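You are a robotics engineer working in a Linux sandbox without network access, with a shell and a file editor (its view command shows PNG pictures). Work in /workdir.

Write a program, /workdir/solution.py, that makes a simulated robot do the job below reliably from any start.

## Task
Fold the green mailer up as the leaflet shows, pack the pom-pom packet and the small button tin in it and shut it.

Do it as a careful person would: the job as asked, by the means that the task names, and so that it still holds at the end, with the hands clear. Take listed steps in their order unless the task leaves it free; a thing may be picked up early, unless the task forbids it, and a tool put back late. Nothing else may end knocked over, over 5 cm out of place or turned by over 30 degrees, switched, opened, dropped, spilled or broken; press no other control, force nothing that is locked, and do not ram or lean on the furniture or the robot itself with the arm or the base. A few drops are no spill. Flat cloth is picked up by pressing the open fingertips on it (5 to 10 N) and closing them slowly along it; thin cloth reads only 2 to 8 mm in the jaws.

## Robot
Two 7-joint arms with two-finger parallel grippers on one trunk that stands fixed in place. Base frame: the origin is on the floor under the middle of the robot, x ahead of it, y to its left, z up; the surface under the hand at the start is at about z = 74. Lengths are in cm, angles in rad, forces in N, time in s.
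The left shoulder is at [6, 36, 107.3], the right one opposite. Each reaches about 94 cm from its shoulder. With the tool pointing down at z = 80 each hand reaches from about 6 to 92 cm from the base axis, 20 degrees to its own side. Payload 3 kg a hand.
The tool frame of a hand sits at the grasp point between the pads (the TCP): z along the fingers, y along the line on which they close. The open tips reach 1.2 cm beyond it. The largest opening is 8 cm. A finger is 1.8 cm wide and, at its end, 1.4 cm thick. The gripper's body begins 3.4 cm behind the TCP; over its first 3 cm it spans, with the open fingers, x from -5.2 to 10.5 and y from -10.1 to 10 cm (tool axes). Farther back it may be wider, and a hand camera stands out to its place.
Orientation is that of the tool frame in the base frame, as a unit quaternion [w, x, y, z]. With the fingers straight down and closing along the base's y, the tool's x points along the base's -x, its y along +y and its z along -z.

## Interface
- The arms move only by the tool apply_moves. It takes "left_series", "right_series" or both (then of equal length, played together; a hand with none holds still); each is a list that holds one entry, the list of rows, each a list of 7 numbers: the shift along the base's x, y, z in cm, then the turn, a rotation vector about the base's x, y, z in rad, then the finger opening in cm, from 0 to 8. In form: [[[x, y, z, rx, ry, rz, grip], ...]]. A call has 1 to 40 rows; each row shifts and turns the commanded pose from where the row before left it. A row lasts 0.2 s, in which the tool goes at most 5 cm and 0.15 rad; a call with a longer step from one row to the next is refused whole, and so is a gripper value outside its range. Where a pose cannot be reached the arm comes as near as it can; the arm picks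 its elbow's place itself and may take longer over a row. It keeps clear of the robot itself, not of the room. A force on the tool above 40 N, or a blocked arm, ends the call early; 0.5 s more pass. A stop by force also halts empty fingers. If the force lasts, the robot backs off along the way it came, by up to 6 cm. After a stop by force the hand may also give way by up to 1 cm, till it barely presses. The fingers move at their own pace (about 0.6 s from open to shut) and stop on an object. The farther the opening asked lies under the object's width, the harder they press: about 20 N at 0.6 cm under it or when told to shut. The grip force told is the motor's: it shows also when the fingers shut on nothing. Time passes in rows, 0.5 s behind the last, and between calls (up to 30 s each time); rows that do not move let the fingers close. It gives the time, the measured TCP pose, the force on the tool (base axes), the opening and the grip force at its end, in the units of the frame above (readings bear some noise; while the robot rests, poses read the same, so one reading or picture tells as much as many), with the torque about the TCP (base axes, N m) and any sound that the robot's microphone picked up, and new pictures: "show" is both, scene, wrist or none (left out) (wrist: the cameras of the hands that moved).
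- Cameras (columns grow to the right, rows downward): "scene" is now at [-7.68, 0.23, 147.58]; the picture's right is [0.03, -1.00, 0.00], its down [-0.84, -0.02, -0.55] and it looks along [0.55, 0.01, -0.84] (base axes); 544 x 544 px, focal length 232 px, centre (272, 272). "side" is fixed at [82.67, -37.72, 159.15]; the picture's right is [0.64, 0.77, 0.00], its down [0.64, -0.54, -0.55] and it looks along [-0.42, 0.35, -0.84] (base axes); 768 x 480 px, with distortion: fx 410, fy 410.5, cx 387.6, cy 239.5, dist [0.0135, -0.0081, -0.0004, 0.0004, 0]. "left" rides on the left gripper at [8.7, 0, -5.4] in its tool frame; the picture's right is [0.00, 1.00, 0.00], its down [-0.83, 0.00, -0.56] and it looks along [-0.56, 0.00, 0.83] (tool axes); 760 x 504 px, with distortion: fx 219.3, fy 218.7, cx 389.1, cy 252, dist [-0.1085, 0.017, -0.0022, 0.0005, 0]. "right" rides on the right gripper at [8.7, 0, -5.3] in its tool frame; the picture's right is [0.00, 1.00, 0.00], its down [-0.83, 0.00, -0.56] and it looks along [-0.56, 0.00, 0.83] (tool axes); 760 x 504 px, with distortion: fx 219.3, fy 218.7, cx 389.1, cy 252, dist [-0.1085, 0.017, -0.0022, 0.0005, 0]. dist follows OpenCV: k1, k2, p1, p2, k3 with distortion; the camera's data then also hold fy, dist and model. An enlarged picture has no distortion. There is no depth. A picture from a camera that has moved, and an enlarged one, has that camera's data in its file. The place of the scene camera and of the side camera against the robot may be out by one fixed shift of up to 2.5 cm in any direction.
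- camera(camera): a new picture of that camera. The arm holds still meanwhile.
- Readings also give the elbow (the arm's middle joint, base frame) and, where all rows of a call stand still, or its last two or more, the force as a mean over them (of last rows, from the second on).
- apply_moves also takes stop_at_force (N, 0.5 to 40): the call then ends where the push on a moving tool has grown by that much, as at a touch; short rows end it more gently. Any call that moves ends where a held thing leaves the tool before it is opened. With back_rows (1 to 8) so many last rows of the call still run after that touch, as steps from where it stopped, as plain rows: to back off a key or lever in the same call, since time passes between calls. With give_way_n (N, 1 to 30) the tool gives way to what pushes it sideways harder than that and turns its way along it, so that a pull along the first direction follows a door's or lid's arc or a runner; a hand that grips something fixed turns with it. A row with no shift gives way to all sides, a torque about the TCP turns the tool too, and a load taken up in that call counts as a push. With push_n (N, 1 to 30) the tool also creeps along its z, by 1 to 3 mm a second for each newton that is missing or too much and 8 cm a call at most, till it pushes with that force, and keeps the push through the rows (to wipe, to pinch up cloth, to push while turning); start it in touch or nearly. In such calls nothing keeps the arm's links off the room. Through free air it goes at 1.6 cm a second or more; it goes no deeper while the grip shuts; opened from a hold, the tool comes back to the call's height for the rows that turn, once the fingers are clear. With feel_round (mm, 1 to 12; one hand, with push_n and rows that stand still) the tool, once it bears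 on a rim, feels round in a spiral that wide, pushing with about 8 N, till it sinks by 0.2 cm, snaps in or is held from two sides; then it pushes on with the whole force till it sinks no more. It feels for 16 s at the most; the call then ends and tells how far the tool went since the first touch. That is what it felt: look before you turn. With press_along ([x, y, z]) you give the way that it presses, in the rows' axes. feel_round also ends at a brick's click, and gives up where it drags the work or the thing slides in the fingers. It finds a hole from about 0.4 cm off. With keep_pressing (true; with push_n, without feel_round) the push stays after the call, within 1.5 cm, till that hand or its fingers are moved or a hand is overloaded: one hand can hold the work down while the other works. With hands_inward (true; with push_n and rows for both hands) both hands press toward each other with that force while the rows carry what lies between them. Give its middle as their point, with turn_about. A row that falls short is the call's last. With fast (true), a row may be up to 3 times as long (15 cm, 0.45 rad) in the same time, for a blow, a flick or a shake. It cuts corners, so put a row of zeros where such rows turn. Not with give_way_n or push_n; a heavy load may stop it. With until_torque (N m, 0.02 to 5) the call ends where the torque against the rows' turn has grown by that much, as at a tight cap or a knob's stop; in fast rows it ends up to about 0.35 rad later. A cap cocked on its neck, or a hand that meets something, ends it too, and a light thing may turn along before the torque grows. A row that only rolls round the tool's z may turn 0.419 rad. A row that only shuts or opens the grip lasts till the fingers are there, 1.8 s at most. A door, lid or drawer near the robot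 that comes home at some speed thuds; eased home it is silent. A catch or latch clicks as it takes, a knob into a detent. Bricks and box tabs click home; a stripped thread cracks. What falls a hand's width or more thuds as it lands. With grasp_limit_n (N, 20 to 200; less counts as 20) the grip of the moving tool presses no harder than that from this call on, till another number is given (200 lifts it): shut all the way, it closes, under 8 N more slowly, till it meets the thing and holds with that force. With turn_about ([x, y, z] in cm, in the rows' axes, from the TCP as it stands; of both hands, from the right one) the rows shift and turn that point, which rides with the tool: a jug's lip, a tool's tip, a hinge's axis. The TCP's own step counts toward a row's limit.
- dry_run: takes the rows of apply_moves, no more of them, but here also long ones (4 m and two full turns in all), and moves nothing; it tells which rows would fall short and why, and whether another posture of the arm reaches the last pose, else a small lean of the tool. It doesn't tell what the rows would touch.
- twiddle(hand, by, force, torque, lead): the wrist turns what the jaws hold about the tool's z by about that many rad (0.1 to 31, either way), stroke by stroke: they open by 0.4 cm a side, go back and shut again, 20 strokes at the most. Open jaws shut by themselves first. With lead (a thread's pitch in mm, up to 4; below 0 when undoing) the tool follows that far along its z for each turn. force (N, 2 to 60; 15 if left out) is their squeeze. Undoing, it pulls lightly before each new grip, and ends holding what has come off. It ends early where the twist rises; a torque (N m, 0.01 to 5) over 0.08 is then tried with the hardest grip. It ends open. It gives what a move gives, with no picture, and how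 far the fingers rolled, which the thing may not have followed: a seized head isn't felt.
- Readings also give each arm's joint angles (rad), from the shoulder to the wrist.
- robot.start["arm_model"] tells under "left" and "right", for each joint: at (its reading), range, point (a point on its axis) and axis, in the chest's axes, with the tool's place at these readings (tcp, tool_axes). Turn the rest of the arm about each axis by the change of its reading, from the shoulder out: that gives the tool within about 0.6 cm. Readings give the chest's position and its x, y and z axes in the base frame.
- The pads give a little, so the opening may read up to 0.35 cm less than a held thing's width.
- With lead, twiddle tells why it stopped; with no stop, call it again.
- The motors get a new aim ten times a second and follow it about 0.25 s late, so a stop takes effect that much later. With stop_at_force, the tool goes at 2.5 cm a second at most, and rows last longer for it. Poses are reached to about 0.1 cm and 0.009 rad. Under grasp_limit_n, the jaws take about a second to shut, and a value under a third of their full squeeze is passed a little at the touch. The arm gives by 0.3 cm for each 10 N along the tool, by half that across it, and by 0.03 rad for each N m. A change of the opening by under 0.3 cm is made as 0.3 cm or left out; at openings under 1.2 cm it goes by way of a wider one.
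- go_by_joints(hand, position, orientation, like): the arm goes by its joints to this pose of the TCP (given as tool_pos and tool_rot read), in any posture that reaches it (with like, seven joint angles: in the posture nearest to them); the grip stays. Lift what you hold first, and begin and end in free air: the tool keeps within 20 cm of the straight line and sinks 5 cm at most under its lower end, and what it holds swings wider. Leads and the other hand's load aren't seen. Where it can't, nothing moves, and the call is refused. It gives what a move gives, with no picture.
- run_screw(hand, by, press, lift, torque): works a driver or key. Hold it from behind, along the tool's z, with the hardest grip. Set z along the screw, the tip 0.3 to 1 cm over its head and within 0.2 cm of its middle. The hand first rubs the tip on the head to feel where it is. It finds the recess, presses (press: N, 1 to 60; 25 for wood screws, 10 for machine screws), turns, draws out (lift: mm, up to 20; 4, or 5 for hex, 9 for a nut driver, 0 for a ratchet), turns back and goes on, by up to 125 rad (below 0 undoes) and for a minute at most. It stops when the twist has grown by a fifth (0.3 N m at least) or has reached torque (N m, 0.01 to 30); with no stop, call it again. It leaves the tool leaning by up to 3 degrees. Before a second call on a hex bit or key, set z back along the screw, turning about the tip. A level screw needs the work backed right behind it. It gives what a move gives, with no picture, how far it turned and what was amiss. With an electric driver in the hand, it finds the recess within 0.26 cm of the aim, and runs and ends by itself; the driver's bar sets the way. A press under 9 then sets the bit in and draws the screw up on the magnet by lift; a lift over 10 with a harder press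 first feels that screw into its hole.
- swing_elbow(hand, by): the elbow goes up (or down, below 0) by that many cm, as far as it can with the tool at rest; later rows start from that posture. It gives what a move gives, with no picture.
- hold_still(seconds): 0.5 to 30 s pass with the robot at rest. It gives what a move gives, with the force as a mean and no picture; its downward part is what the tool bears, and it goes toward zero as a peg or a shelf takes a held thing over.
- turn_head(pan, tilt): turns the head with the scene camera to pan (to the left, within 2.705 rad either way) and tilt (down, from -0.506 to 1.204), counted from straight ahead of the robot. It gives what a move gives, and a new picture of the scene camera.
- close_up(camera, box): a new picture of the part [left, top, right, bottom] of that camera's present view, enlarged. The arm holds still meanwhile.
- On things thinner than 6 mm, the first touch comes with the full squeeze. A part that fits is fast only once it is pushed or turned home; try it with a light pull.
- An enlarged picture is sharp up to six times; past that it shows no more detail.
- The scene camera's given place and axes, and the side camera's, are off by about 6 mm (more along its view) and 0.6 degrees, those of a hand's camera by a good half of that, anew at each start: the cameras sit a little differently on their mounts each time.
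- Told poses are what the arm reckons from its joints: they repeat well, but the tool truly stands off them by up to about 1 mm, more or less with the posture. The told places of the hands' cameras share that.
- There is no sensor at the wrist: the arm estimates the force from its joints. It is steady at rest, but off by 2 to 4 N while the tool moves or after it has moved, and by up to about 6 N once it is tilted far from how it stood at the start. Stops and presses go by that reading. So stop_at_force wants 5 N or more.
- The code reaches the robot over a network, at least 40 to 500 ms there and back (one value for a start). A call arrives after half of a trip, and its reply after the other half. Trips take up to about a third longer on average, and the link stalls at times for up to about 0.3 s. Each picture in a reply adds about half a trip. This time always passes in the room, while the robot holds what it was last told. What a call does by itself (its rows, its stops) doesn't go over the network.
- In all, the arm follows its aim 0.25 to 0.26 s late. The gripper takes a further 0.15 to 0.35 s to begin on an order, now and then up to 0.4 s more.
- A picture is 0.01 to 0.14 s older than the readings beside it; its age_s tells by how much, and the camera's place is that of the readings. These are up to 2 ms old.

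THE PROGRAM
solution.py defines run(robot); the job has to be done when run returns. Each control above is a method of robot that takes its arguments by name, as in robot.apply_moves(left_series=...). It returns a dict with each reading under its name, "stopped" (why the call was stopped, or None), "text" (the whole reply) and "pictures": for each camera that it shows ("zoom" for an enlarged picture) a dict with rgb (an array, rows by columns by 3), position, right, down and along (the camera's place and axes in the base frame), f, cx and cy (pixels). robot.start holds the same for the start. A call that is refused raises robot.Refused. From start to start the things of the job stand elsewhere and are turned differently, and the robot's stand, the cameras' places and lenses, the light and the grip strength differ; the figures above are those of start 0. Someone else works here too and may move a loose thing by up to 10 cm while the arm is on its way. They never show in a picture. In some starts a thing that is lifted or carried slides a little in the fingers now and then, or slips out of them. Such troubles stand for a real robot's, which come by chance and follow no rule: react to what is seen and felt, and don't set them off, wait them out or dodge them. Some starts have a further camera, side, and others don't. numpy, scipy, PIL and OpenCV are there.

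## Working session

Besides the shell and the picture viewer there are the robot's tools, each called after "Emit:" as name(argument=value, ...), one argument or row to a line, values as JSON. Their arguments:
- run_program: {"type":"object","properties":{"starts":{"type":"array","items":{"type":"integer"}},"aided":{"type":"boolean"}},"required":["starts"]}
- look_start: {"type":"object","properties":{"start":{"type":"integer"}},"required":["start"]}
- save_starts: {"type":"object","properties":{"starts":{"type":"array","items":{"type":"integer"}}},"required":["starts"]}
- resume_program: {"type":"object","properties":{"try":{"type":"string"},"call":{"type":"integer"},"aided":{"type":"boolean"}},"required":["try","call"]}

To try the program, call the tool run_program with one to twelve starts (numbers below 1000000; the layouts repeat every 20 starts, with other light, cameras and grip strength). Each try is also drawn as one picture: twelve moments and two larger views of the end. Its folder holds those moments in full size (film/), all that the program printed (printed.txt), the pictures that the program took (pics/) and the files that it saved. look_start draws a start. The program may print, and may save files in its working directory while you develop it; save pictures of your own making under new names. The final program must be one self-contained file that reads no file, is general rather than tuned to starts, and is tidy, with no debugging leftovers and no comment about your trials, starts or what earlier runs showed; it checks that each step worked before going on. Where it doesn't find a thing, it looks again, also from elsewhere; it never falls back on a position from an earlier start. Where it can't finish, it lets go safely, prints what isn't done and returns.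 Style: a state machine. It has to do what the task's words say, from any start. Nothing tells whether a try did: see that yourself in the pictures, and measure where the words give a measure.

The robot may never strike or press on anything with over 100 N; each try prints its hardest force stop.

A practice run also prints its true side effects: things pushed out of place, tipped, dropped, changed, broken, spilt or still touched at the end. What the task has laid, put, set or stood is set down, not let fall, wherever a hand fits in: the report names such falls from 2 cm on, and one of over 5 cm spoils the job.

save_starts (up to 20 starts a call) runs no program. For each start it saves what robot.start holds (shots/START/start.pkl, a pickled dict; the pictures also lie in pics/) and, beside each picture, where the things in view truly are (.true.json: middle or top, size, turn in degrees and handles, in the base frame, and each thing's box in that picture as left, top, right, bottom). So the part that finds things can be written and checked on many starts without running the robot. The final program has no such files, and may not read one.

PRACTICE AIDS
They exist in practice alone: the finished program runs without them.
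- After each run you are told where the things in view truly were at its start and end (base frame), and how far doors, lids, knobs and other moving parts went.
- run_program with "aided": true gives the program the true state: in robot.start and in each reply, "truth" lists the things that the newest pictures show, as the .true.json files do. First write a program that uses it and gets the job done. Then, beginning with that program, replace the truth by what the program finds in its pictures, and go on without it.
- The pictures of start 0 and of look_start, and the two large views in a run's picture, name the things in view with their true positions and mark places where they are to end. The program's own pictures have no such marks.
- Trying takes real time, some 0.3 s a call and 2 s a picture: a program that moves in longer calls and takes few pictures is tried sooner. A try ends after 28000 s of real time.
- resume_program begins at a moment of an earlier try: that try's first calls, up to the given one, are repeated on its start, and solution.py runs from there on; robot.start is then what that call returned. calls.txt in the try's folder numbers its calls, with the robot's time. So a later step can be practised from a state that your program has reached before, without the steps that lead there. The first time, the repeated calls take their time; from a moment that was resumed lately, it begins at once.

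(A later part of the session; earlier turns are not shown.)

View /tmp/s.png

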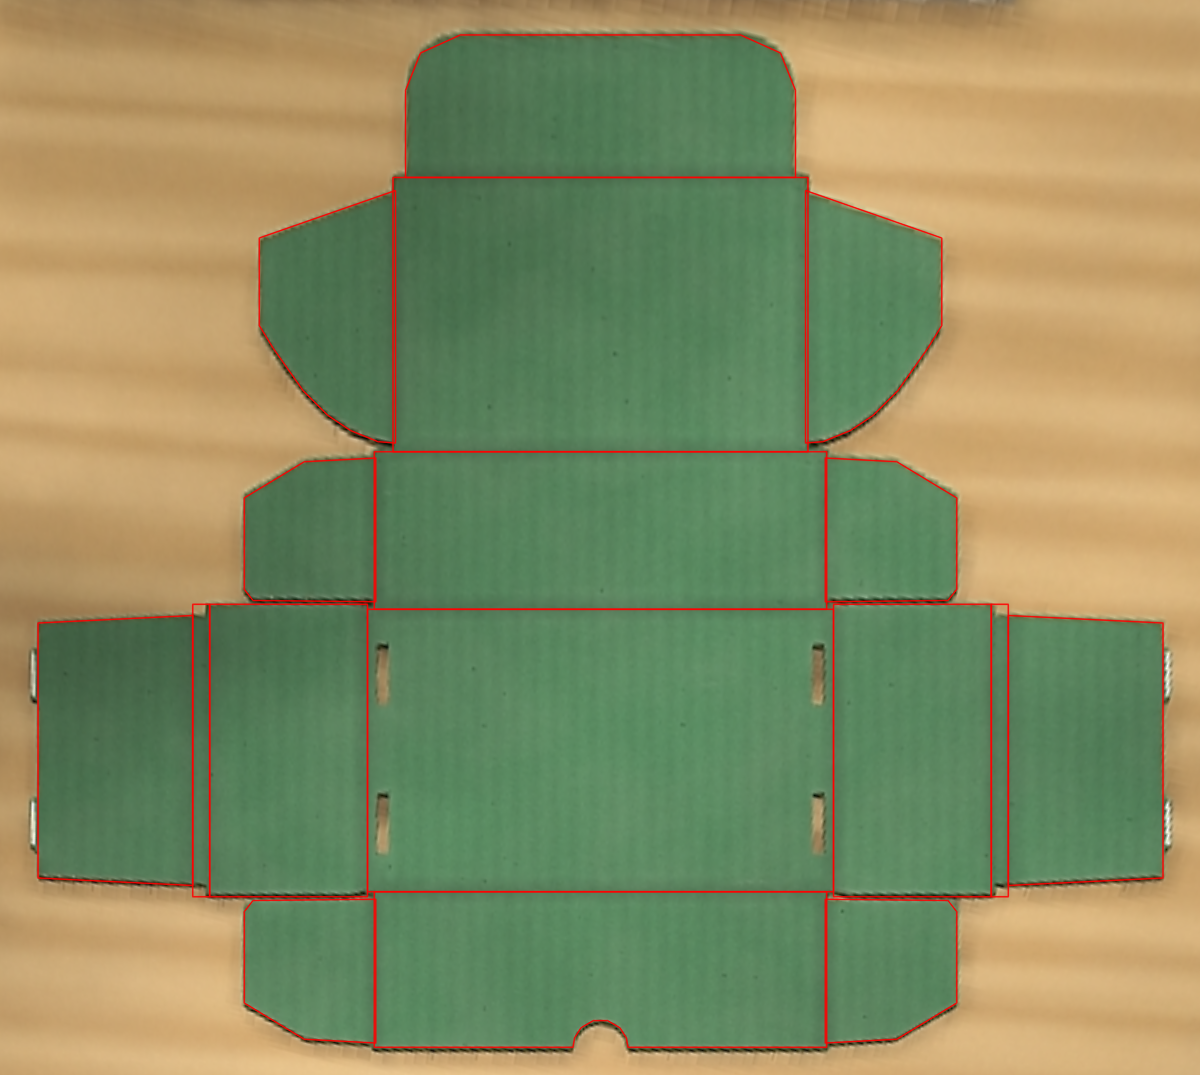

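```bash
cd /workdir; ls; wc -l src/* dev/*.py
```

```text
__pycache__
dev
pics
runs
shots
solution.py
src
start0
   173 src/1_geometry.py
   187 src/2_vision.py
    25 dev/best.py
     7 dev/crop.py
    20 dev/dp.py
    12 dev/geo.py
    84 dev/kin.py
   188 dev/lib.py
    90 dev/model.py
    16 dev/opt.py
    16 dev/sheet.py
   355 dev/steps.py
   355 dev/steps_proven.py
  1528 total
```

```bash
cd /workdir; cat src/1_geometry.py; cat src/2_vision.py
```

```text
"""Fold the green mailer, pack the pom-pom packet and the button tin in it, and shut it.

Lengths are in cm and angles in degrees. The mailer's own frame has its origin under the middle
of the base, x toward the lid and y to the left. Strokes are written in that frame for the left
hand (side +1) and are mirrored for the right one (side -1).
"""
from collections import namedtuple
from dataclasses import dataclass, field, replace

import cv2
import numpy as np
from scipy.optimize import least_squares
from scipy.spatial.transform import Rotation

LEFT, RIGHT = 1, -1
HAND = {LEFT: "left", RIGHT: "right"}


class Trouble(Exception):
    """A step did not go as it should."""


# ---------------------------------------------------------------- geometry

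def vec(*values):
    return np.array(values, float)


def cos_sin(angle):
    return np.cos(np.radians(angle)), np.sin(np.radians(angle))


def wrap(angle):
    return (angle + 180) % 360 - 180


def turn(axis, angle):
    return Rotation.from_rotvec(vec(*axis) * np.radians(angle)).as_matrix()


def rotvec(matrix):
    return Rotation.from_matrix(matrix).as_rotvec()


def lean(toward, by, camera):
    """A hand whose top leans toward one azimuth, with its camera standing toward another."""
    c, s = cos_sin(toward)
    return turn((-s, c, 0), by) @ turn((0, 0, 1), camera) @ np.diag([1.0, -1.0, -1.0])


class Pose(namedtuple("Pose", "p R grip")):
    """The TCP's place, the tool's axes and the opening (None keeps it)."""

    def shifted(self, x=0.0, y=0.0, z=0.0):
        return self._replace(p=self.p + vec(x, y, z))

    def opened(self, grip):
        return self._replace(grip=grip)


def tip_at(point, R, grip=None, tip=(0, 0, 1.2)):
    """The pose that puts a point of the fingers, given in tool axes, at a place."""
    return Pose(vec(*point) - R @ vec(*tip), R, grip)


@dataclass(frozen=True)
class Frame:
    """A place and a heading on the table."""
    x: float
    y: float
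    z: float
    yaw: float

    @property
    def R(self):
        return turn((0, 0, 1), self.yaw)

    def world(self, points):
        return np.asarray(points, float) @ self.R.T + vec(self.x, self.y, self.z)

    def local(self, points):
        return (np.asarray(points, float) - vec(self.x, self.y, self.z)) @ self.R

    def pose(self, side, pose):
        """A left-hand pose in this frame, as the hand on that side takes it."""
        mirror = np.diag([1.0, side, 1.0])
        return Pose(self.world(mirror @ pose.p), self.R @ mirror @ pose.R @ mirror, pose.grip)

    def off(self, other):
        """How far the two frames are apart, at a hand's width from their origins."""
        return np.hypot(self.x - other.x, self.y - other.y) + 0.2 * abs(wrap(self.yaw - other.yaw))


# ---------------------------------------------------------------- the mailer's card

CARD = 0.3
WALL_X, WALL_TOP, SIDE_Y = 5.65, 6.6, 9.32
LID_HINGE, LID_LENGTH = vec(5.8, 0, 6.45), 10.97
Panel = namedtuple("Panel", "parent hinge outward corners")


def cut_panels():
    """The blank: each panel with its parent, its hinge and its outline as it lies flat."""
    def both(half):
        return half + [(x, -y) for x, y in reversed(half)]

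    notch = [(-11.87 + 1.1 * c, 1.1 * s) for c, s in map(cos_sin, (15, 45, 70, 90))]
    ear = [(11.7, 8.99), (11.55, 11.85), (10.1, 14.25), (6.45, 14.25), (6.0, 13.9), (5.95, 8.99)]
    wing = [(22.4, 8.2), (20.5, 13.65), (17.0, 13.65), (16.1, 13.1), (14.4, 11.9), (13.4, 10.9),
            (12.8, 10.0), (12.35, 8.9), (12.3, 8.2)]
    panels = {
        "base": (None, (0, 0), (1, 0), both([(-5.65, 9.32), (5.65, 9.32)])),
        "front": ("base", (-5.65, 0), (-1, 0), both(notch + [(-11.87, 9.05), (-5.65, 9.05)])),
        "back": ("base", (5.65, 0), (1, 0), both([(5.65, 9.05), (11.95, 9.05)])),
        "lid": ("back", (11.95, 0), (1, 0), both([(11.95, 8.3), (22.92, 8.3)])),
        "flap": ("lid", (22.92, 0), (1, 0), both([(22.92, 7.8), (26.4, 7.8), (27.9, 7.2), (28.62, 5.6)])),
    }
    for s, name in HAND.items():
        for part, parent, y, corners in (
                ("front ear", "front", 8.99, [(-x, y) for x, y in ear]),
                ("back ear", "back", 8.99, ear),
                ("wing", "lid", 8.2, wing),
                ("outer", "base", 9.32, [(-5.85, 9.32), (-5.85, 15.63), (5.85, 15.63), (5.85, 9.32)]),
                ("top", name + " outer", 15.63, [(-5.85, 15.63), (-5.85, 16.31), (5.85, 16.31), (5.85, 15.63)]),
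                ("inner", name + " top", 16.31, [(-5.4, 16.31), (-5.1, 22.5), (5.1, 22.5), (5.4, 16.31)])):
            panels[f"{name} {part}"] = (parent, (0, s * y), (0, s), [(a, s * b) for a, b in corners])
    return {name: Panel(parent, vec(*hinge, 0), vec(*outward, 0), np.array([(x, y, 0.0) for x, y in corners]))
            for name, (parent, hinge, outward, corners) in panels.items()}


def along_rim(corners, step=0.5):
    """Points round an outline, each with the outward normal of its edge."""
    ahead = np.roll(corners, -1, 0)
    sense = np.sign(np.cross(corners, ahead)[:, 2].sum())
    points, normals = [], []
    for a, b in zip(corners, ahead):
        length = np.linalg.norm(b - a)
        count = int(length / step) + 1
        points += [a + (b - a) * (i + 0.5) / count for i in range(count)]
        normals += [np.cross(b - a, vec(0, 0, sense)) / length] * count
    return np.array(points), np.array(normals)


PANELS = cut_panels()
RIMS = {name: along_rim(panel.corners) for name, panel in PANELS.items()}


@dataclass(frozen=True)
class Mailer(Frame):
    """Where the mailer is and how far each of its creases is folded."""
    folds: dict = field(default_factory=dict)

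    def folded(self, folds):
        return replace(self, folds={**self.folds, **folds})

    def placements(self):
        """For each panel, the turn and shift that take it from the flat blank to where it is."""
        placed = {"base": (self.R, vec(self.x, self.y, self.z + CARD / 2))}
        for name, (parent, hinge, outward, _) in PANELS.items():
            if parent and self.folds.get(name):
                R, t = placed[parent]
                fold = turn((outward[1], -outward[0], 0), self.folds[name])
                placed[name] = R @ fold, t + R @ (hinge - fold @ hinge)
            elif parent:
                placed[name] = placed[parent]
        return placed

    def faces(self, eye):
        """The same, for the face of each panel that is seen from a point."""
        return {name: (R, t + R[:, 2] * np.sign(R[:, 2] @ (eye - t)) * CARD / 2)
                for name, (R, t) in self.placements().items()}


# ---------------------------------------------------------------- pictures

class View:
    """A picture with its camera, put right by a shift (cm) and a turn (degrees) in its own axes."""

    def __init__(self, picture, mount=None):
        self.picture = picture
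        self.rgb = np.asarray(picture["rgb"])
        self.eye = vec(*picture["position"])
        self.axes = np.array([picture["right"], picture["down"], picture["along"]], float)
        if mount is not None:
            self.eye = self.eye + mount[:3] @ self.axes
            self.axes = Rotation.from_rotvec(np.radians(mount[3:])).as_matrix().T @ self.axes
        self.focal = vec(picture["f"], picture.get("fy", picture["f"]))
        self.centre = vec(picture["cx"], picture["cy"]) - 0.5

    def project(self, points):
        local = (np.asarray(points, float) - self.eye) @ self.axes.T
        x, y = np.moveaxis(local[..., :2] / np.maximum(local[..., 2:], 1e-3), -1, 0)
        if self.picture.get("dist") is not None:
            k1, k2, p1, p2, k3 = self.picture["dist"]
            r2 = np.minimum(x * x + y * y, 8)
            k = 1 + r2 * (k1 + r2 * (k2 + r2 * k3))
            x, y = x * k + 2 * p1 * x * y + p2 * (r2 + 2 * x * x), y * k + p1 * (r2 + 2 * y * y) + 2 * p2 * x * y
        return np.stack([x, y], -1) * self.focal + self.centre

    def pixel_size(self, point):
        return np.linalg.norm(point - self.eye) / self.focal[0]

    def smooth(self):
        return cv2.GaussianBlur(self.rgb.astype(np.float32), (0, 0), 0.7)


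def sample(image, pixels):
    pixels = np.clip(pixels, -9999, 9999).astype(np.float32)
    return cv2.remap(image, pixels[..., 0], pixels[..., 1], cv2.INTER_LINEAR)


def is_green(rgb):
    r, g, b = np.moveaxis(rgb, -1, 0)
    return (g > 1.2 * r + 3) & (g > 1.08 * b + 2)


def is_red(rgb):
    r, g, b = np.moveaxis(rgb, -1, 0)
    return (r > 2.1 * g + 10) & (r > 1.9 * b + 10)


def is_blue(rgb):
    r, g, b = np.moveaxis(rgb, -1, 0)
    return (b > 1.5 * r + 10) & (b > 1.15 * g + 3)


def disc(radius):
    size = 2 * max(1, int(round(radius))) + 1
    return cv2.getStructuringElement(cv2.MORPH_ELLIPSE, (size, size))


def fill(shape, polygons):
    mask = np.zeros(shape, np.uint8)
    for polygon in polygons:
        cv2.fillPoly(mask, [np.int32(np.round(np.clip(polygon, -9999, 9999) * 16))], 1, shift=4)
    return mask


class Chart:
    """A grid over the table; its rows run along x and its columns along y."""

    def __init__(self, step, x=(12, 110), y=(-70, 70)):
        self.step, self.origin = step, vec(x[0], y[0])
        self.x, self.y = np.meshgrid(np.arange(*x, step), np.arange(*y, step), indexing="ij")

    def of(self, view, z, image=None):
        """What a view shows on the level z, as from straight above."""
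        points = np.stack([self.x, self.y, np.full_like(self.x, z)], -1)
        return sample(view.smooth() if image is None else image, view.project(points))

    def cells(self, points):
        return ((np.asarray(points)[..., :2] - self.origin) / self.step)[..., ::-1]

    def place(self, cell):
        return vec(*cell)[::-1] * self.step + self.origin


# ---------------------------------------------------------------- finding the mailer

def silhouette(view, mailer):
    return fill(view.rgb.shape[:2], [view.project(PANELS[name].corners @ R.T + t)
                                     for name, (R, t) in mailer.faces(view.eye).items()])


def match_coarsely(view, green, mailer, yaws):
    """The mailer moved to where its silhouette, cast on the table, covers the green best."""
    chart = Chart(0.6, (-15, 150), (-90, 90))
    score = chart.of(view, mailer.z + CARD, green)
    best = (-np.inf, mailer)
    for yaw in yaws:
        guess = replace(mailer, yaw=yaw)
        shadows = []
        for name, (R, t) in guess.placements().items():
            rays = PANELS[name].corners @ R.T + t - view.eye
            shadows.append(chart.cells(view.eye + rays * (mailer.z + CARD - view.eye[2]) / rays[:, 2:]))
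        low, high = np.floor(np.vstack(shadows).min(0)), np.vstack(shadows).max(0)
        stencil = fill(np.int32(high - low + 2)[::-1], [s - low for s in shadows]).astype(np.float32)
        _, value, _, cell = cv2.minMaxLoc(cv2.matchTemplate(score, stencil, cv2.TM_CCORR))
        if value > best[0]:
            dy, dx = (vec(*cell) - low) * chart.step
            best = value, replace(guess, x=guess.x + dx, y=guess.y + dy)
    return best[1]


def rim_pixels(view, mailer, chosen):
    faces = mailer.faces(view.eye)
    return view.project(np.vstack([RIMS[name][0][which] @ faces[name][0].T + faces[name][1]
                                   for name, which in chosen.items()]))


def find_edges(view, mailer, reach):
    """Pair the points of the model's silhouette with the nearest end of the green.

    Gives the points chosen on each panel, the pixels found, the directions searched and the
    share of the silhouette that was found.
    """
    covered, smooth = silhouette(view, mailer).astype(np.float32), view.smooth()
    steps = np.arange(-reach - 2.5, reach + 2.6, 0.5)
    green, greenness = is_green(smooth).astype(np.float32), smooth[..., 1] - smooth[..., 0]
    size = vec(*covered.shape[::-1])
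    chosen, found, ways, total = {}, [], [], 0
    for name, (R, t) in mailer.faces(view.eye).items():
        points, normals = RIMS[name]
        pixels = view.project(points @ R.T + t)
        along = view.project((points + 0.2 * np.cross(normals, (0, 0, 1))) @ R.T + t) - pixels
        outward = view.project((points + 0.2 * normals) @ R.T + t) - pixels
        way = along[:, ::-1] * (1, -1) / (np.linalg.norm(along, axis=1, keepdims=True) + 1e-9)
        way *= np.where((way * outward).sum(1, keepdims=True) < 0, -1, 1)
        beyond = pixels[:, None] + way[:, None] * vec(1.6, 3, 5)[:, None]
        outer = (sample(covered, beyond).max(1) < 0.5) & ((pixels > 8) & (pixels < size - 8)).all(1)
        line = pixels[:, None] + way[:, None] * steps[:, None]
        inside = sample(green, line) > 0.5
        ends = inside[:, :-9] & inside[:, 2:-7] & inside[:, 4:-5] & ~inside[:, 5:-4] & ~inside[:, 7:-2]
        nearest = np.where(ends, abs(steps[4:-5]), np.inf).argmin(1)
        good = outer & ends.any(1)
        window = nearest[:, None] + np.arange(9)
        drop = np.take_along_axis(np.maximum(-np.diff(sample(greenness, line)), 0), window, 1) + 1e-6
        offset = (drop * (steps[window] + 0.25)).sum(1) / drop.sum(1)
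        chosen[name], total = good, total + outer.sum()
        found.append((pixels + way * offset[:, None])[good])
        ways.append(way[good])
    found = np.vstack(found)
    return chosen, found, np.vstack(ways), len(found) / max(total, 1)


def fit_edges(pictures, mailer, creases=(), mount=None, loose_mount=None, move=True):
    """Fit the mailer's place, some of its creases and, if it is loose, the camera's mount.

    Gives the mailer, the mount and the share of the silhouette that lies on an edge.
    """
    mount = np.zeros(6) if mount is None else mount
    spread = np.r_[np.full(3, 20 if move else 1e-3), np.full(len(creases), 6.0),
                   np.full(6, 1e-3) if loose_mount is None else loose_mount]
    free = spread > 0.01

    def unpack(values):
        change = np.zeros(len(spread))
        change[free] = values * spread[free]
        folds = {name: mailer.folds.get(name, 0) + d for name, d in zip(creases, change[3:])}
        moved = replace(mailer, x=mailer.x + change[0], y=mailer.y + change[1], yaw=wrap(mailer.yaw + change[2]))
        return moved.folded(folds), mount + change[-6:]

    def misses(values, pairs):
        guess, shift = unpack(values)
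        gaps = [((rim_pixels(View(picture, shift), guess, chosen) - found) * ways).sum(1)
                for picture, (chosen, found, ways, _) in zip(pictures, pairs)]
        return np.r_[np.concatenate(gaps), 0.5 * values]

    values = np.zeros(free.sum())
    for reach in (1.6, 0.9, 0.5, 0.35):
        guess, shift = unpack(values)
        views = [View(picture, shift) for picture in pictures]
        pairs = [find_edges(view, guess, max(2, reach / view.pixel_size(guess.world((0, 0, 0))))) for view in views]
        if min(len(pair[1]) for pair in pairs) < 20:
            return guess, shift, 0.0
        values = least_squares(misses, values, args=(pairs,), loss="cauchy", f_scale=0.4 + reach,
                               x_scale="jac", max_nfev=12).x
    return (*unpack(values), min(pair[3] for pair in pairs))
```

```bash
cd /workdir; cat dev/lib.py; cat dev/mk.sh; cat dev/log.sh; cat /tmp/t.py
```

```text
import numpy as np, cv2, json, time
from scipy.spatial.transform import Rotation as Rot
np.set_printoptions(precision=2, suppress=True, linewidth=160)
HANDS=('left','right')
rad=np.radians
LOG=open('log.txt' if __name__!='lib' else '/dev/stdout','w')
def print(*a): LOG.write(' '.join(map(str,a))+'\n'); LOG.flush()
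def A(*a): return np.array(a,float)
def rot(axis,deg):
    a={'x':(1,0,0),'y':(0,1,0),'z':(0,0,1)}[axis] if isinstance(axis,str) else axis
    a=np.array(a,float); return Rot.from_rotvec(a/np.linalg.norm(a)*rad(deg)).as_matrix()
DOWN=np.diag([-1.,1,-1])
def qmat(q): return Rot.from_quat([q[1],q[2],q[3],q[0]]).as_matrix()
def rvec(R): return Rot.from_matrix(R).as_rotvec()
SHORT={'left lid wing':'Lw','right lid wing':'Rw','tuck flap':'tuck','lid':'lid','back wall':'back','front wall':'front','back wall~':'back~','front wall~':'front~','left back ear':'Lbe','right back ear':'Rbe','left front ear':'Lfe','right front ear':'Rfe','left outer wall':'Lo','right outer wall':'Ro','left wall top':'Lt','right wall top':'Rt','left inner wall':'Li','right inner wall':'Ri'}
class Bot:
    def __init__(s,robot):
        s.r=robot; s.last=robot.start; s.cmd={}; s.grip={}; s.T={}; s.seen(robot.start)
        for h in HANDS: s.sync(h); s.grip[h]=float(np.clip(round(s.last[h+'_opening'],1),0,8))
    def seen(s,r):
        s.fresh={}
        for t in r.get('truth') or []: s.T[t['name']]=t; s.fresh[t['name']]=t
    def pose(s,h): return np.array(s.last[h+'_tool_pos'],float), qmat(s.last[h+'_tool_rot'])
    def sync(s,h): s.cmd[h]=s.pose(h)
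    def force(s,h): return np.array(s.last[h+'_contact_force'])
    def plan(s,h,w,v,wv):
        p,R=s.cmd[h]; g=s.grip[h]; out=[]
        return out
    def go(s,left=None,right=None,v=3.0,w=0.14,tag=None,**kw):
        """each: list of (p,R,g) waypoints (None keeps)"""
        W={h:(x if isinstance(x,list) else [x]) for h,x in (('left',left),('right',right)) if x is not None}
        n=max(len(x) for x in W.values())
        cur={h:(s.cmd[h][0],s.cmd[h][1],s.grip[h]) for h in W}
        rows={h:[] for h in W}; poses={h:[] for h in W}
        for i in range(n):
            tg={}; k=1
            for h in W:
                x=W[h][min(i,len(W[h])-1)]; x=tuple(x)+(None,)*(3-len(x))
                tg[h]=tuple(c if a is None else a for a,c in zip(x,cur[h]))
                k=max(k,int(np.ceil(np.linalg.norm(tg[h][0]-cur[h][0])/v-1e-6)),int(np.ceil(np.linalg.norm(rvec(tg[h][1]@cur[h][1].T))/w-1e-6)))
            for h in W:
                dp=(tg[h][0]-cur[h][0])/k; dr=rvec(tg[h][1]@cur[h][1].T)/k
                for j in range(k):
                    rows[h].append([*map(float,dp),*map(float,dr),float(tg[h][2])])
                    poses[h].append((cur[h][0]+dp*(j+1),Rot.from_rotvec(dr*(j+1)).as_matrix()@cur[h][1],tg[h][2]))
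                cur[h]=tg[h]
        N=len(next(iter(rows.values())))
        for a in range(0,N,40):
            r=s.r.apply_moves(**{h+'_series':[rows[h][a:a+40]] for h in W},**kw); s.last=r; s.seen(r)
            for h in W:
                p,R,g=poses[h][min(a+40,N)-1]; s.cmd[h]=(p,R); s.grip[h]=g
            ex=[l for l in r['text'].split('\n') if not l.startswith(('time_s','left_','right_','chest','head','left joints','right joints','stops so far','hardest press'))]
            if ex and not r['stopped']: print('  NOTE',tag,' / '.join(ex)[:300])
            for h in W:
                if h+' hand out of reach' in r['text']: s.sync(h)
            if r['stopped']:
                print('  STOP',tag,r['stopped'][:200])
                for h in (HANDS if 'limit' in r['stopped'] else W): s.sync(h)
                if 'left the tool' in r['stopped'] and n==1: return s.go(left,right,v,w,tag,**kw)
                break
        if tag is not None: s.rep(tag,W)
        return r
    def rep(s,tag,hs=HANDS):
        o=f"[{tag}] t={s.last['time_s']:.0f}"
        for h in hs:
            p,R=s.pose(h); e=np.degrees(np.linalg.norm(rvec(R@s.cmd[h][1].T)))
            d=p-s.cmd[h][0]; o+=f" |{h[0]} "+(f"ERR={d} {e:.0f}d " if np.linalg.norm(d)>0.25 or e>1.5 else "")+"F=%.0f,%.0f,%.0f"%tuple(s.force(h))+(f" g={s.last[h+'_opening']}/{s.last[h+'_grip_force']:.0f}N" if abs(s.last[h+'_opening']-s.grip[h])>0.12 else "")
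        if s.joints:
            for h in hs: o+=f" {h[0]}q="+str([int(x) for x in np.degrees(s.last[h+'_joint angles'])]).replace(' ','')
        snd=[]
        print(o,*snd,s.angs())
    def angs(s):
        for k,e,sg in (('back wall','back ear',1),('front wall','front ear',-1)):
            ax=[A(*s.fresh[n]['axis'])*np.sign(s.fresh[n]['axis'][2]) for n in ('green mailer left '+e,'green mailer right '+e) if n in s.fresh]
            if ax and 'green mailer '+k not in s.fresh and abs(ax[0][2])>0.5 and 'green mailer' in s.T:
                c,sn=cs(s.T['green mailer']['yaw']+90); s.fresh['green mailer '+k+'~']=s.T['green mailer '+k+'~']={'now':np.degrees(np.arctan2(ax[0][2],sg*(ax[0][0]*c+ax[0][1]*sn)))}
        m=s.fresh.get('green mailer'); o=f"|| {m['centre']} {m['yaw']:.0f} {m['tilt']} " if m else '|| '
        return o+' '.join(f"{k}={s.fresh['green mailer '+n]['now']:.0f}" for n,k in SHORT.items() if 'green mailer '+n in s.fresh and (k in s.watch if s.watch else abs(s.fresh['green mailer '+n]['now'])>0.7))
    watch=(); joints=False
    def ang(s): print(s.angs())
    def cam(s,c):
        r=s.r.camera(camera=c); s.seen(r); return r['pictures'][c]
    def wait(s,t,tag=None):
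        r=s.r.hold_still(seconds=t); s.last=r; s.seen(r)
        if tag: s.rep(tag)
    def zoom(s,c,P,half,name=None):
        """half: cm at the point"""
        if not hasattr(s,'cams'): s.cams={}
        if c in('left','right') or c not in s.cams: s.cams[c]=s.cam(c)
        p=s.cams[c]; u,v=project(p,np.array([P]))[0]; h=half*p['f']/((np.array(P)-p['position'])@p['along'])
        H,W=p['rgb'].shape[:2]; hx=h*W/H
        u=np.clip(u,hx,W-hx); v=np.clip(v,h,H-h)
        r=s.r.close_up(camera=c,box=[int(u-hx),int(v-h),int(u+hx),int(v+h)]); s.seen(r)
        return r['pictures']['zoom']
def project(p,P):
    d=np.asarray(P,float)-p['position']; z=d@p['along']; x=d@p['right']/z; y=d@p['down']/z
    if 'dist' in p:
        k1,k2,p1,p2,k3=p['dist']; r2=x*x+y*y; k=1+r2*(k1+r2*(k2+r2*k3))
        x,y=x*k+2*p1*x*y+p2*(r2+2*x*x),y*k+p1*(r2+2*y*y)+2*p2*x*y
    return np.stack([p['cx']+p['f']*x,p['cy']+p.get('fy',p['f'])*y],-1)
class Frame:
    def __init__(s,x,y,deg,z=74.0): s.o=A(x,y,z); s.R=rot('z',deg); s.deg=deg
    def p(s,*a): return s.o+s.R@np.array(a[0] if len(a)==1 else a,float)
    def loc(s,p): return s.R.T@(np.array(p)-s.o)
    def at(s,pt,R,tip=(0,0,1.2),g=None):
        """pose that puts the tool point tip at pt (frame coords), R in frame coords"""
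        R=s.R@R; return (s.p(pt)-R@np.array(tip,float),R,g)
def truth_frame(b):
    m=b.T['green mailer']; P=[];Q=[]
    return Frame(m['centre'][0],m['centre'][1],m['yaw']+90)

def unproject(p,uv,z):
    uv=np.atleast_2d(np.array(uv,float)); x=(uv[:,0]-p['cx'])/p['f']; y=(uv[:,1]-p['cy'])/p.get('fy',p['f'])
    if 'dist' in p:
        q=cv2.undistortPointsIter(np.stack([x,y],-1)[:,None],np.eye(3),np.array(p['dist'],float),None,None,(3,40,1e-7))[:,0]; x,y=q.T
    d=p['along']+x[:,None]*p['right']+y[:,None]*p['down']
    return p['position']+d*((z-p['position'][2])/d[:,2])[:,None]
def loadpic(f):
    p={k:(np.array(v) if isinstance(v,list) else v) for k,v in json.load(open(f[:-3]+'json')).items()}; p['rgb']=cv2.imread(f)[...,::-1].copy(); return p

def lowest(R,g):
    P=np.array([(x,s*(g/2+y),z) for x,z in((-.9,1.0),(.9,1.0),(-.7,1.2),(.7,1.2)) for y in(0,1.45) for s in(-1,1)]); return (P@R.T)[:,2].min()
Z=lambda d: rot('z',d)@DOWN
def cs(a): return np.cos(rad(a)),np.sin(rad(a))
PIV={'front wall':(-5.65,0),'back wall':(5.65,0),'left outer wall':(0,9.32),'right outer wall':(0,-9.32)}
def look(b,tag=None):
    b.cam('scene'); m=b.T['green mailer']; P=[(0,0)]; Q=[m['centre'][:2]]
    for k,v in PIV.items():
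        if 'green mailer '+k in b.fresh: P.append(v); Q.append(b.fresh['green mailer '+k]['pivot'][:2])
    P=np.array(P,float)@A(1,0)+1j*(np.array(P,float)@A(0,1)); Q=np.array(Q)@A(1,0)+1j*(np.array(Q)@A(0,1))
    r=np.exp(1j*rad(m['yaw']+90))*6+((Q-Q.mean())*np.conj(P-P.mean())).sum(); r/=abs(r); o=Q.mean()-r*P.mean()
    M=Frame(o.real,o.imag,np.degrees(np.angle(r)))
    if tag: print(f'<{tag}>',M.o[:2],round(M.deg,1),b.angs())
    return M
def now(b,k): return b.T['green mailer '+{v:n for n,v in SHORT.items()}[k]]['now']
def tipz(b,h,g=0):
    p,R=b.pose(h); return p[2]+lowest(R,g)
def up(w,dz): return (w[0]+A(0,0,dz),)+tuple(w[1:])
def level(b,h,w,z,g=0,n=3):
    """bring the lowest point of the fingers to height z; returns the offset needed"""
    dz=z-(w[0][2]+lowest(w[1],g))
    b.go(**{h:up(w,dz+0.3)},v=0.4); dz+=z+0.3-tipz(b,h,g); o=[]
    for i in range(n):
        b.go(**{h:up(w,dz)},v=0.1); e=z-tipz(b,h,g); o.append(round(float(e),2))
        if abs(e)<0.035: break
        dz+=e*0.8
    return dz,o
def corner_lift(b,h,M,hinge,u,L,spin,d,amax,side=0,key=None,gap=0.12,inset=1.5,holder=None):
    """hinge point, outward dir u, edge at hinge+L*u+side*v"""
    u=A(*u,0); v=np.cross(A(0,0,1),u); R=Z(spin); O=A(*hinge,0)+side*v
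    tip=max([A(x,y,1.2) for x in(-.9,.9) for y in(-1.45,1.45)],key=lambda t:-(R@t)@u)
    def at(a,r,z=0): c,s=cs(a); return M.at(O+r*c*u+A(0,0,r*s+z),R,tip=tip,g=0)
    b.go(**{h:[at(0,L-inset-1.5,4),at(0,L-inset-1.5,0.9)]},v=2); b.go(**{h:at(0,L-inset-1.5,0.1)},v=0.2); zc=tipz(b,h)
    b.go(**{h:[at(0,L-inset-1.5,1),at(0,L+0.6,1)]},v=1)
    dz,o=level(b,h,at(0,L+0.6),zc-0.3+gap)
    b.go(**{h:at(0,L,dz)},v=0.15); p,Rh=b.cmd[holder]; b.go(**{h:at(0,L-d,dz),holder:(p+0.16*M.R@u,Rh)},v=0.12); print(b.force(holder),'  zc',round(zc-74,2),'errs',o,'z',round(tipz(b,h)-zc+0.3,2),'F',b.force(h))
    o=[]
    for aa in ([2,4,6,9,12,15,18,21,24],[27,30,33,amax]):
        b.go(**{h:[at(x,L-d*np.interp(x,(0,10,25,amax),(1,1.1,1.1,0.7)),dz) for x in aa]},v=0.4); o.append((int(now(b,key)),int(b.force(h)@(M.R@u)),b.force(holder)))
    b.wait(4); b.rep('lifted '+str(o),[h])
    b.go(**{h:[at(amax*0.8,L-0.2,dz),at(amax*0.6,L+1,dz),at(amax*0.6,L+1,dz+2)],holder:(p,Rh)},v=0.6)
def lean(az,deg,spin):
    """top of the hand leans toward azimuth az by deg; the camera stands toward azimuth spin"""
    return rot((-np.sin(rad(az)),np.cos(rad(az)),0),deg)@Z(spin-180)
HAND={1:'left',-1:'right'}
def pinch_wp(M,s,z=4.4,g=None,y=6.6,x=-5.65):
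    return M.at((x,s*y,z),lean(s*90,28,s*90),g=g)
def ear_wp(M,s,end,e,z=3.6,r=3.9,back=0):
    """end=+1 back ear, -1 front ear"""
    c,sn=cs(e); u=A(-end*sn,s*c,0); n=A(-end*c,-s*sn,0)
    if end>0: sp=np.interp(e,(0,20,100,150),(90,100,160,170)); R=lean(s*np.interp(e,(0,20,100,150),(90,100,140,150)),np.interp(e,(0,30,100),(42,40,27)),s*sp)
    else: R=lean(s*100,15,s*165)
    P=np.array([(x,y,zz) for x in(-.9,.9) for y in(-1.45,1.45) for zz in(0,-1.0)])@R.T
    return M.at(A(5.65*end,8.99*s,z)+r*u-((P@n).max()+0.15+back)*n,R,g=0)
M0=Frame(0,0,0,0)
def give(R,F):
    """how far the arm yields under the force F"""
    return R@(A(0.02,0.02,0.032)*(R.T@F))
def press(b,h,w,F,n=3):
    """w: pose just touching; F: wanted force on the tool (base axes)"""
    b.go(**{h:up(w,0.8)},v=1.5); b.wait(0.5); f0=b.force(h); p=w[0]-0.75*give(w[1],F); o=[]
    b.go(**{h:[w,(p,w[1])]},v=0.2)
    for i in range(n):
        e=F-(b.force(h)-f0); o.append(b.force(h)-f0)
        if np.abs(e).max()<2: break
        p=p-0.8*give(w[1],e); b.go(**{h:(p,w[1])},v=0.15)
    print('  press',*[np.round(x) for x in o],'moved',p-w[0])
    return f0
#!/bin/bash
cd /workdir; cat dev/lib.py dev/steps.py - > solution.py; python3 -m py_compile solution.py
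#!/bin/bash
d=$(ls -d /workdir/runs/* | tail -1); echo $d; cat $d/log.txt | sed 's/|| \[[^]]*\]/||/; s/out of reach, approached as far as the arm can/OOR/; s/ (the readings are from after the stop)//; s/; the commanded pose is now the measured one//' | sed -E "s/ (Lw|Rw|tuck)=-?[0-2]\b//g" | cut -c1-200
import pickle,glob,time,sys
exec(open('/workdir/src/1_geometry.py').read()+open('/workdir/src/2_vision.py').read())
np.set_printoptions(precision=2,suppress=True,linewidth=150)
for f in sorted(glob.glob('/workdir/runs/050*/data.pkl')):
    D=pickle.load(open(f,'rb')); T=D['truth']; m=T['green mailer']
    v=View(D['wide']); t=time.time(); g=np.where(is_green(v.smooth()),1,-1).astype(np.float32)
    M=match_coarsely(v,g,Mailer(50,0,74,0),range(-180,180,5)); t1=time.time()
    M,_,q=fit_edges([D['zoom']],M); print('truth',m['centre'],m['yaw']+90,'head %.2f %.2f %.2f q%.2f'%(M.x,M.y,M.yaw,q),'%.2f %.2f'%(t1-t,time.time()-t1))
    W=[]
    for p in D['wrist']:
        N,_,q=fit_edges([p],M); N,_,q=fit_edges([p],N); W.append(N); print('   wrist %.2f %.2f %.2f q%.2f'%(N.x,N.y,N.yaw,q))
    t=time.time(); N,mt,q=fit_edges(D['wrist'],W[1],loose_mount=vec(.4,.4,.4,.4,.4,.4)); print('   joint %.2f %.2f %.2f q%.2f'%(N.x,N.y,N.yaw,q),mt,time.time()-t)
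    v=View(D['zoom']); d=vec(M.x-N.x,M.y-N.y,0); _,mh,q=fit_edges([D['zoom']],N,mount=np.r_[-v.axes@d,0,0,0],loose_mount=vec(2,2,2,.8,.8,.8),move=False); print('   head mount',mh,q)
    v=View(D['zoom'],mh); X,Y=np.meshgrid(np.arange(30,-13,-.04),np.arange(24,-24,-.04),indexing='ij')
    im=sample(v.rgb,v.project(N.world(np.stack([X,Y,X*0+.3],-1))))[...,::-1].copy()
    for P in PANELS.values(): cv2.polylines(im,[np.int32(np.c_[24-P.corners[:,1],30-P.corners[:,0]]/.04*16)],True,(0,0,255),1,cv2.LINE_AA,4)
    cv2.imwrite('/tmp/s.png',im)
print({a:(b.shape if a=='rgb' else b) for a,b in D['wide'].items()})
```

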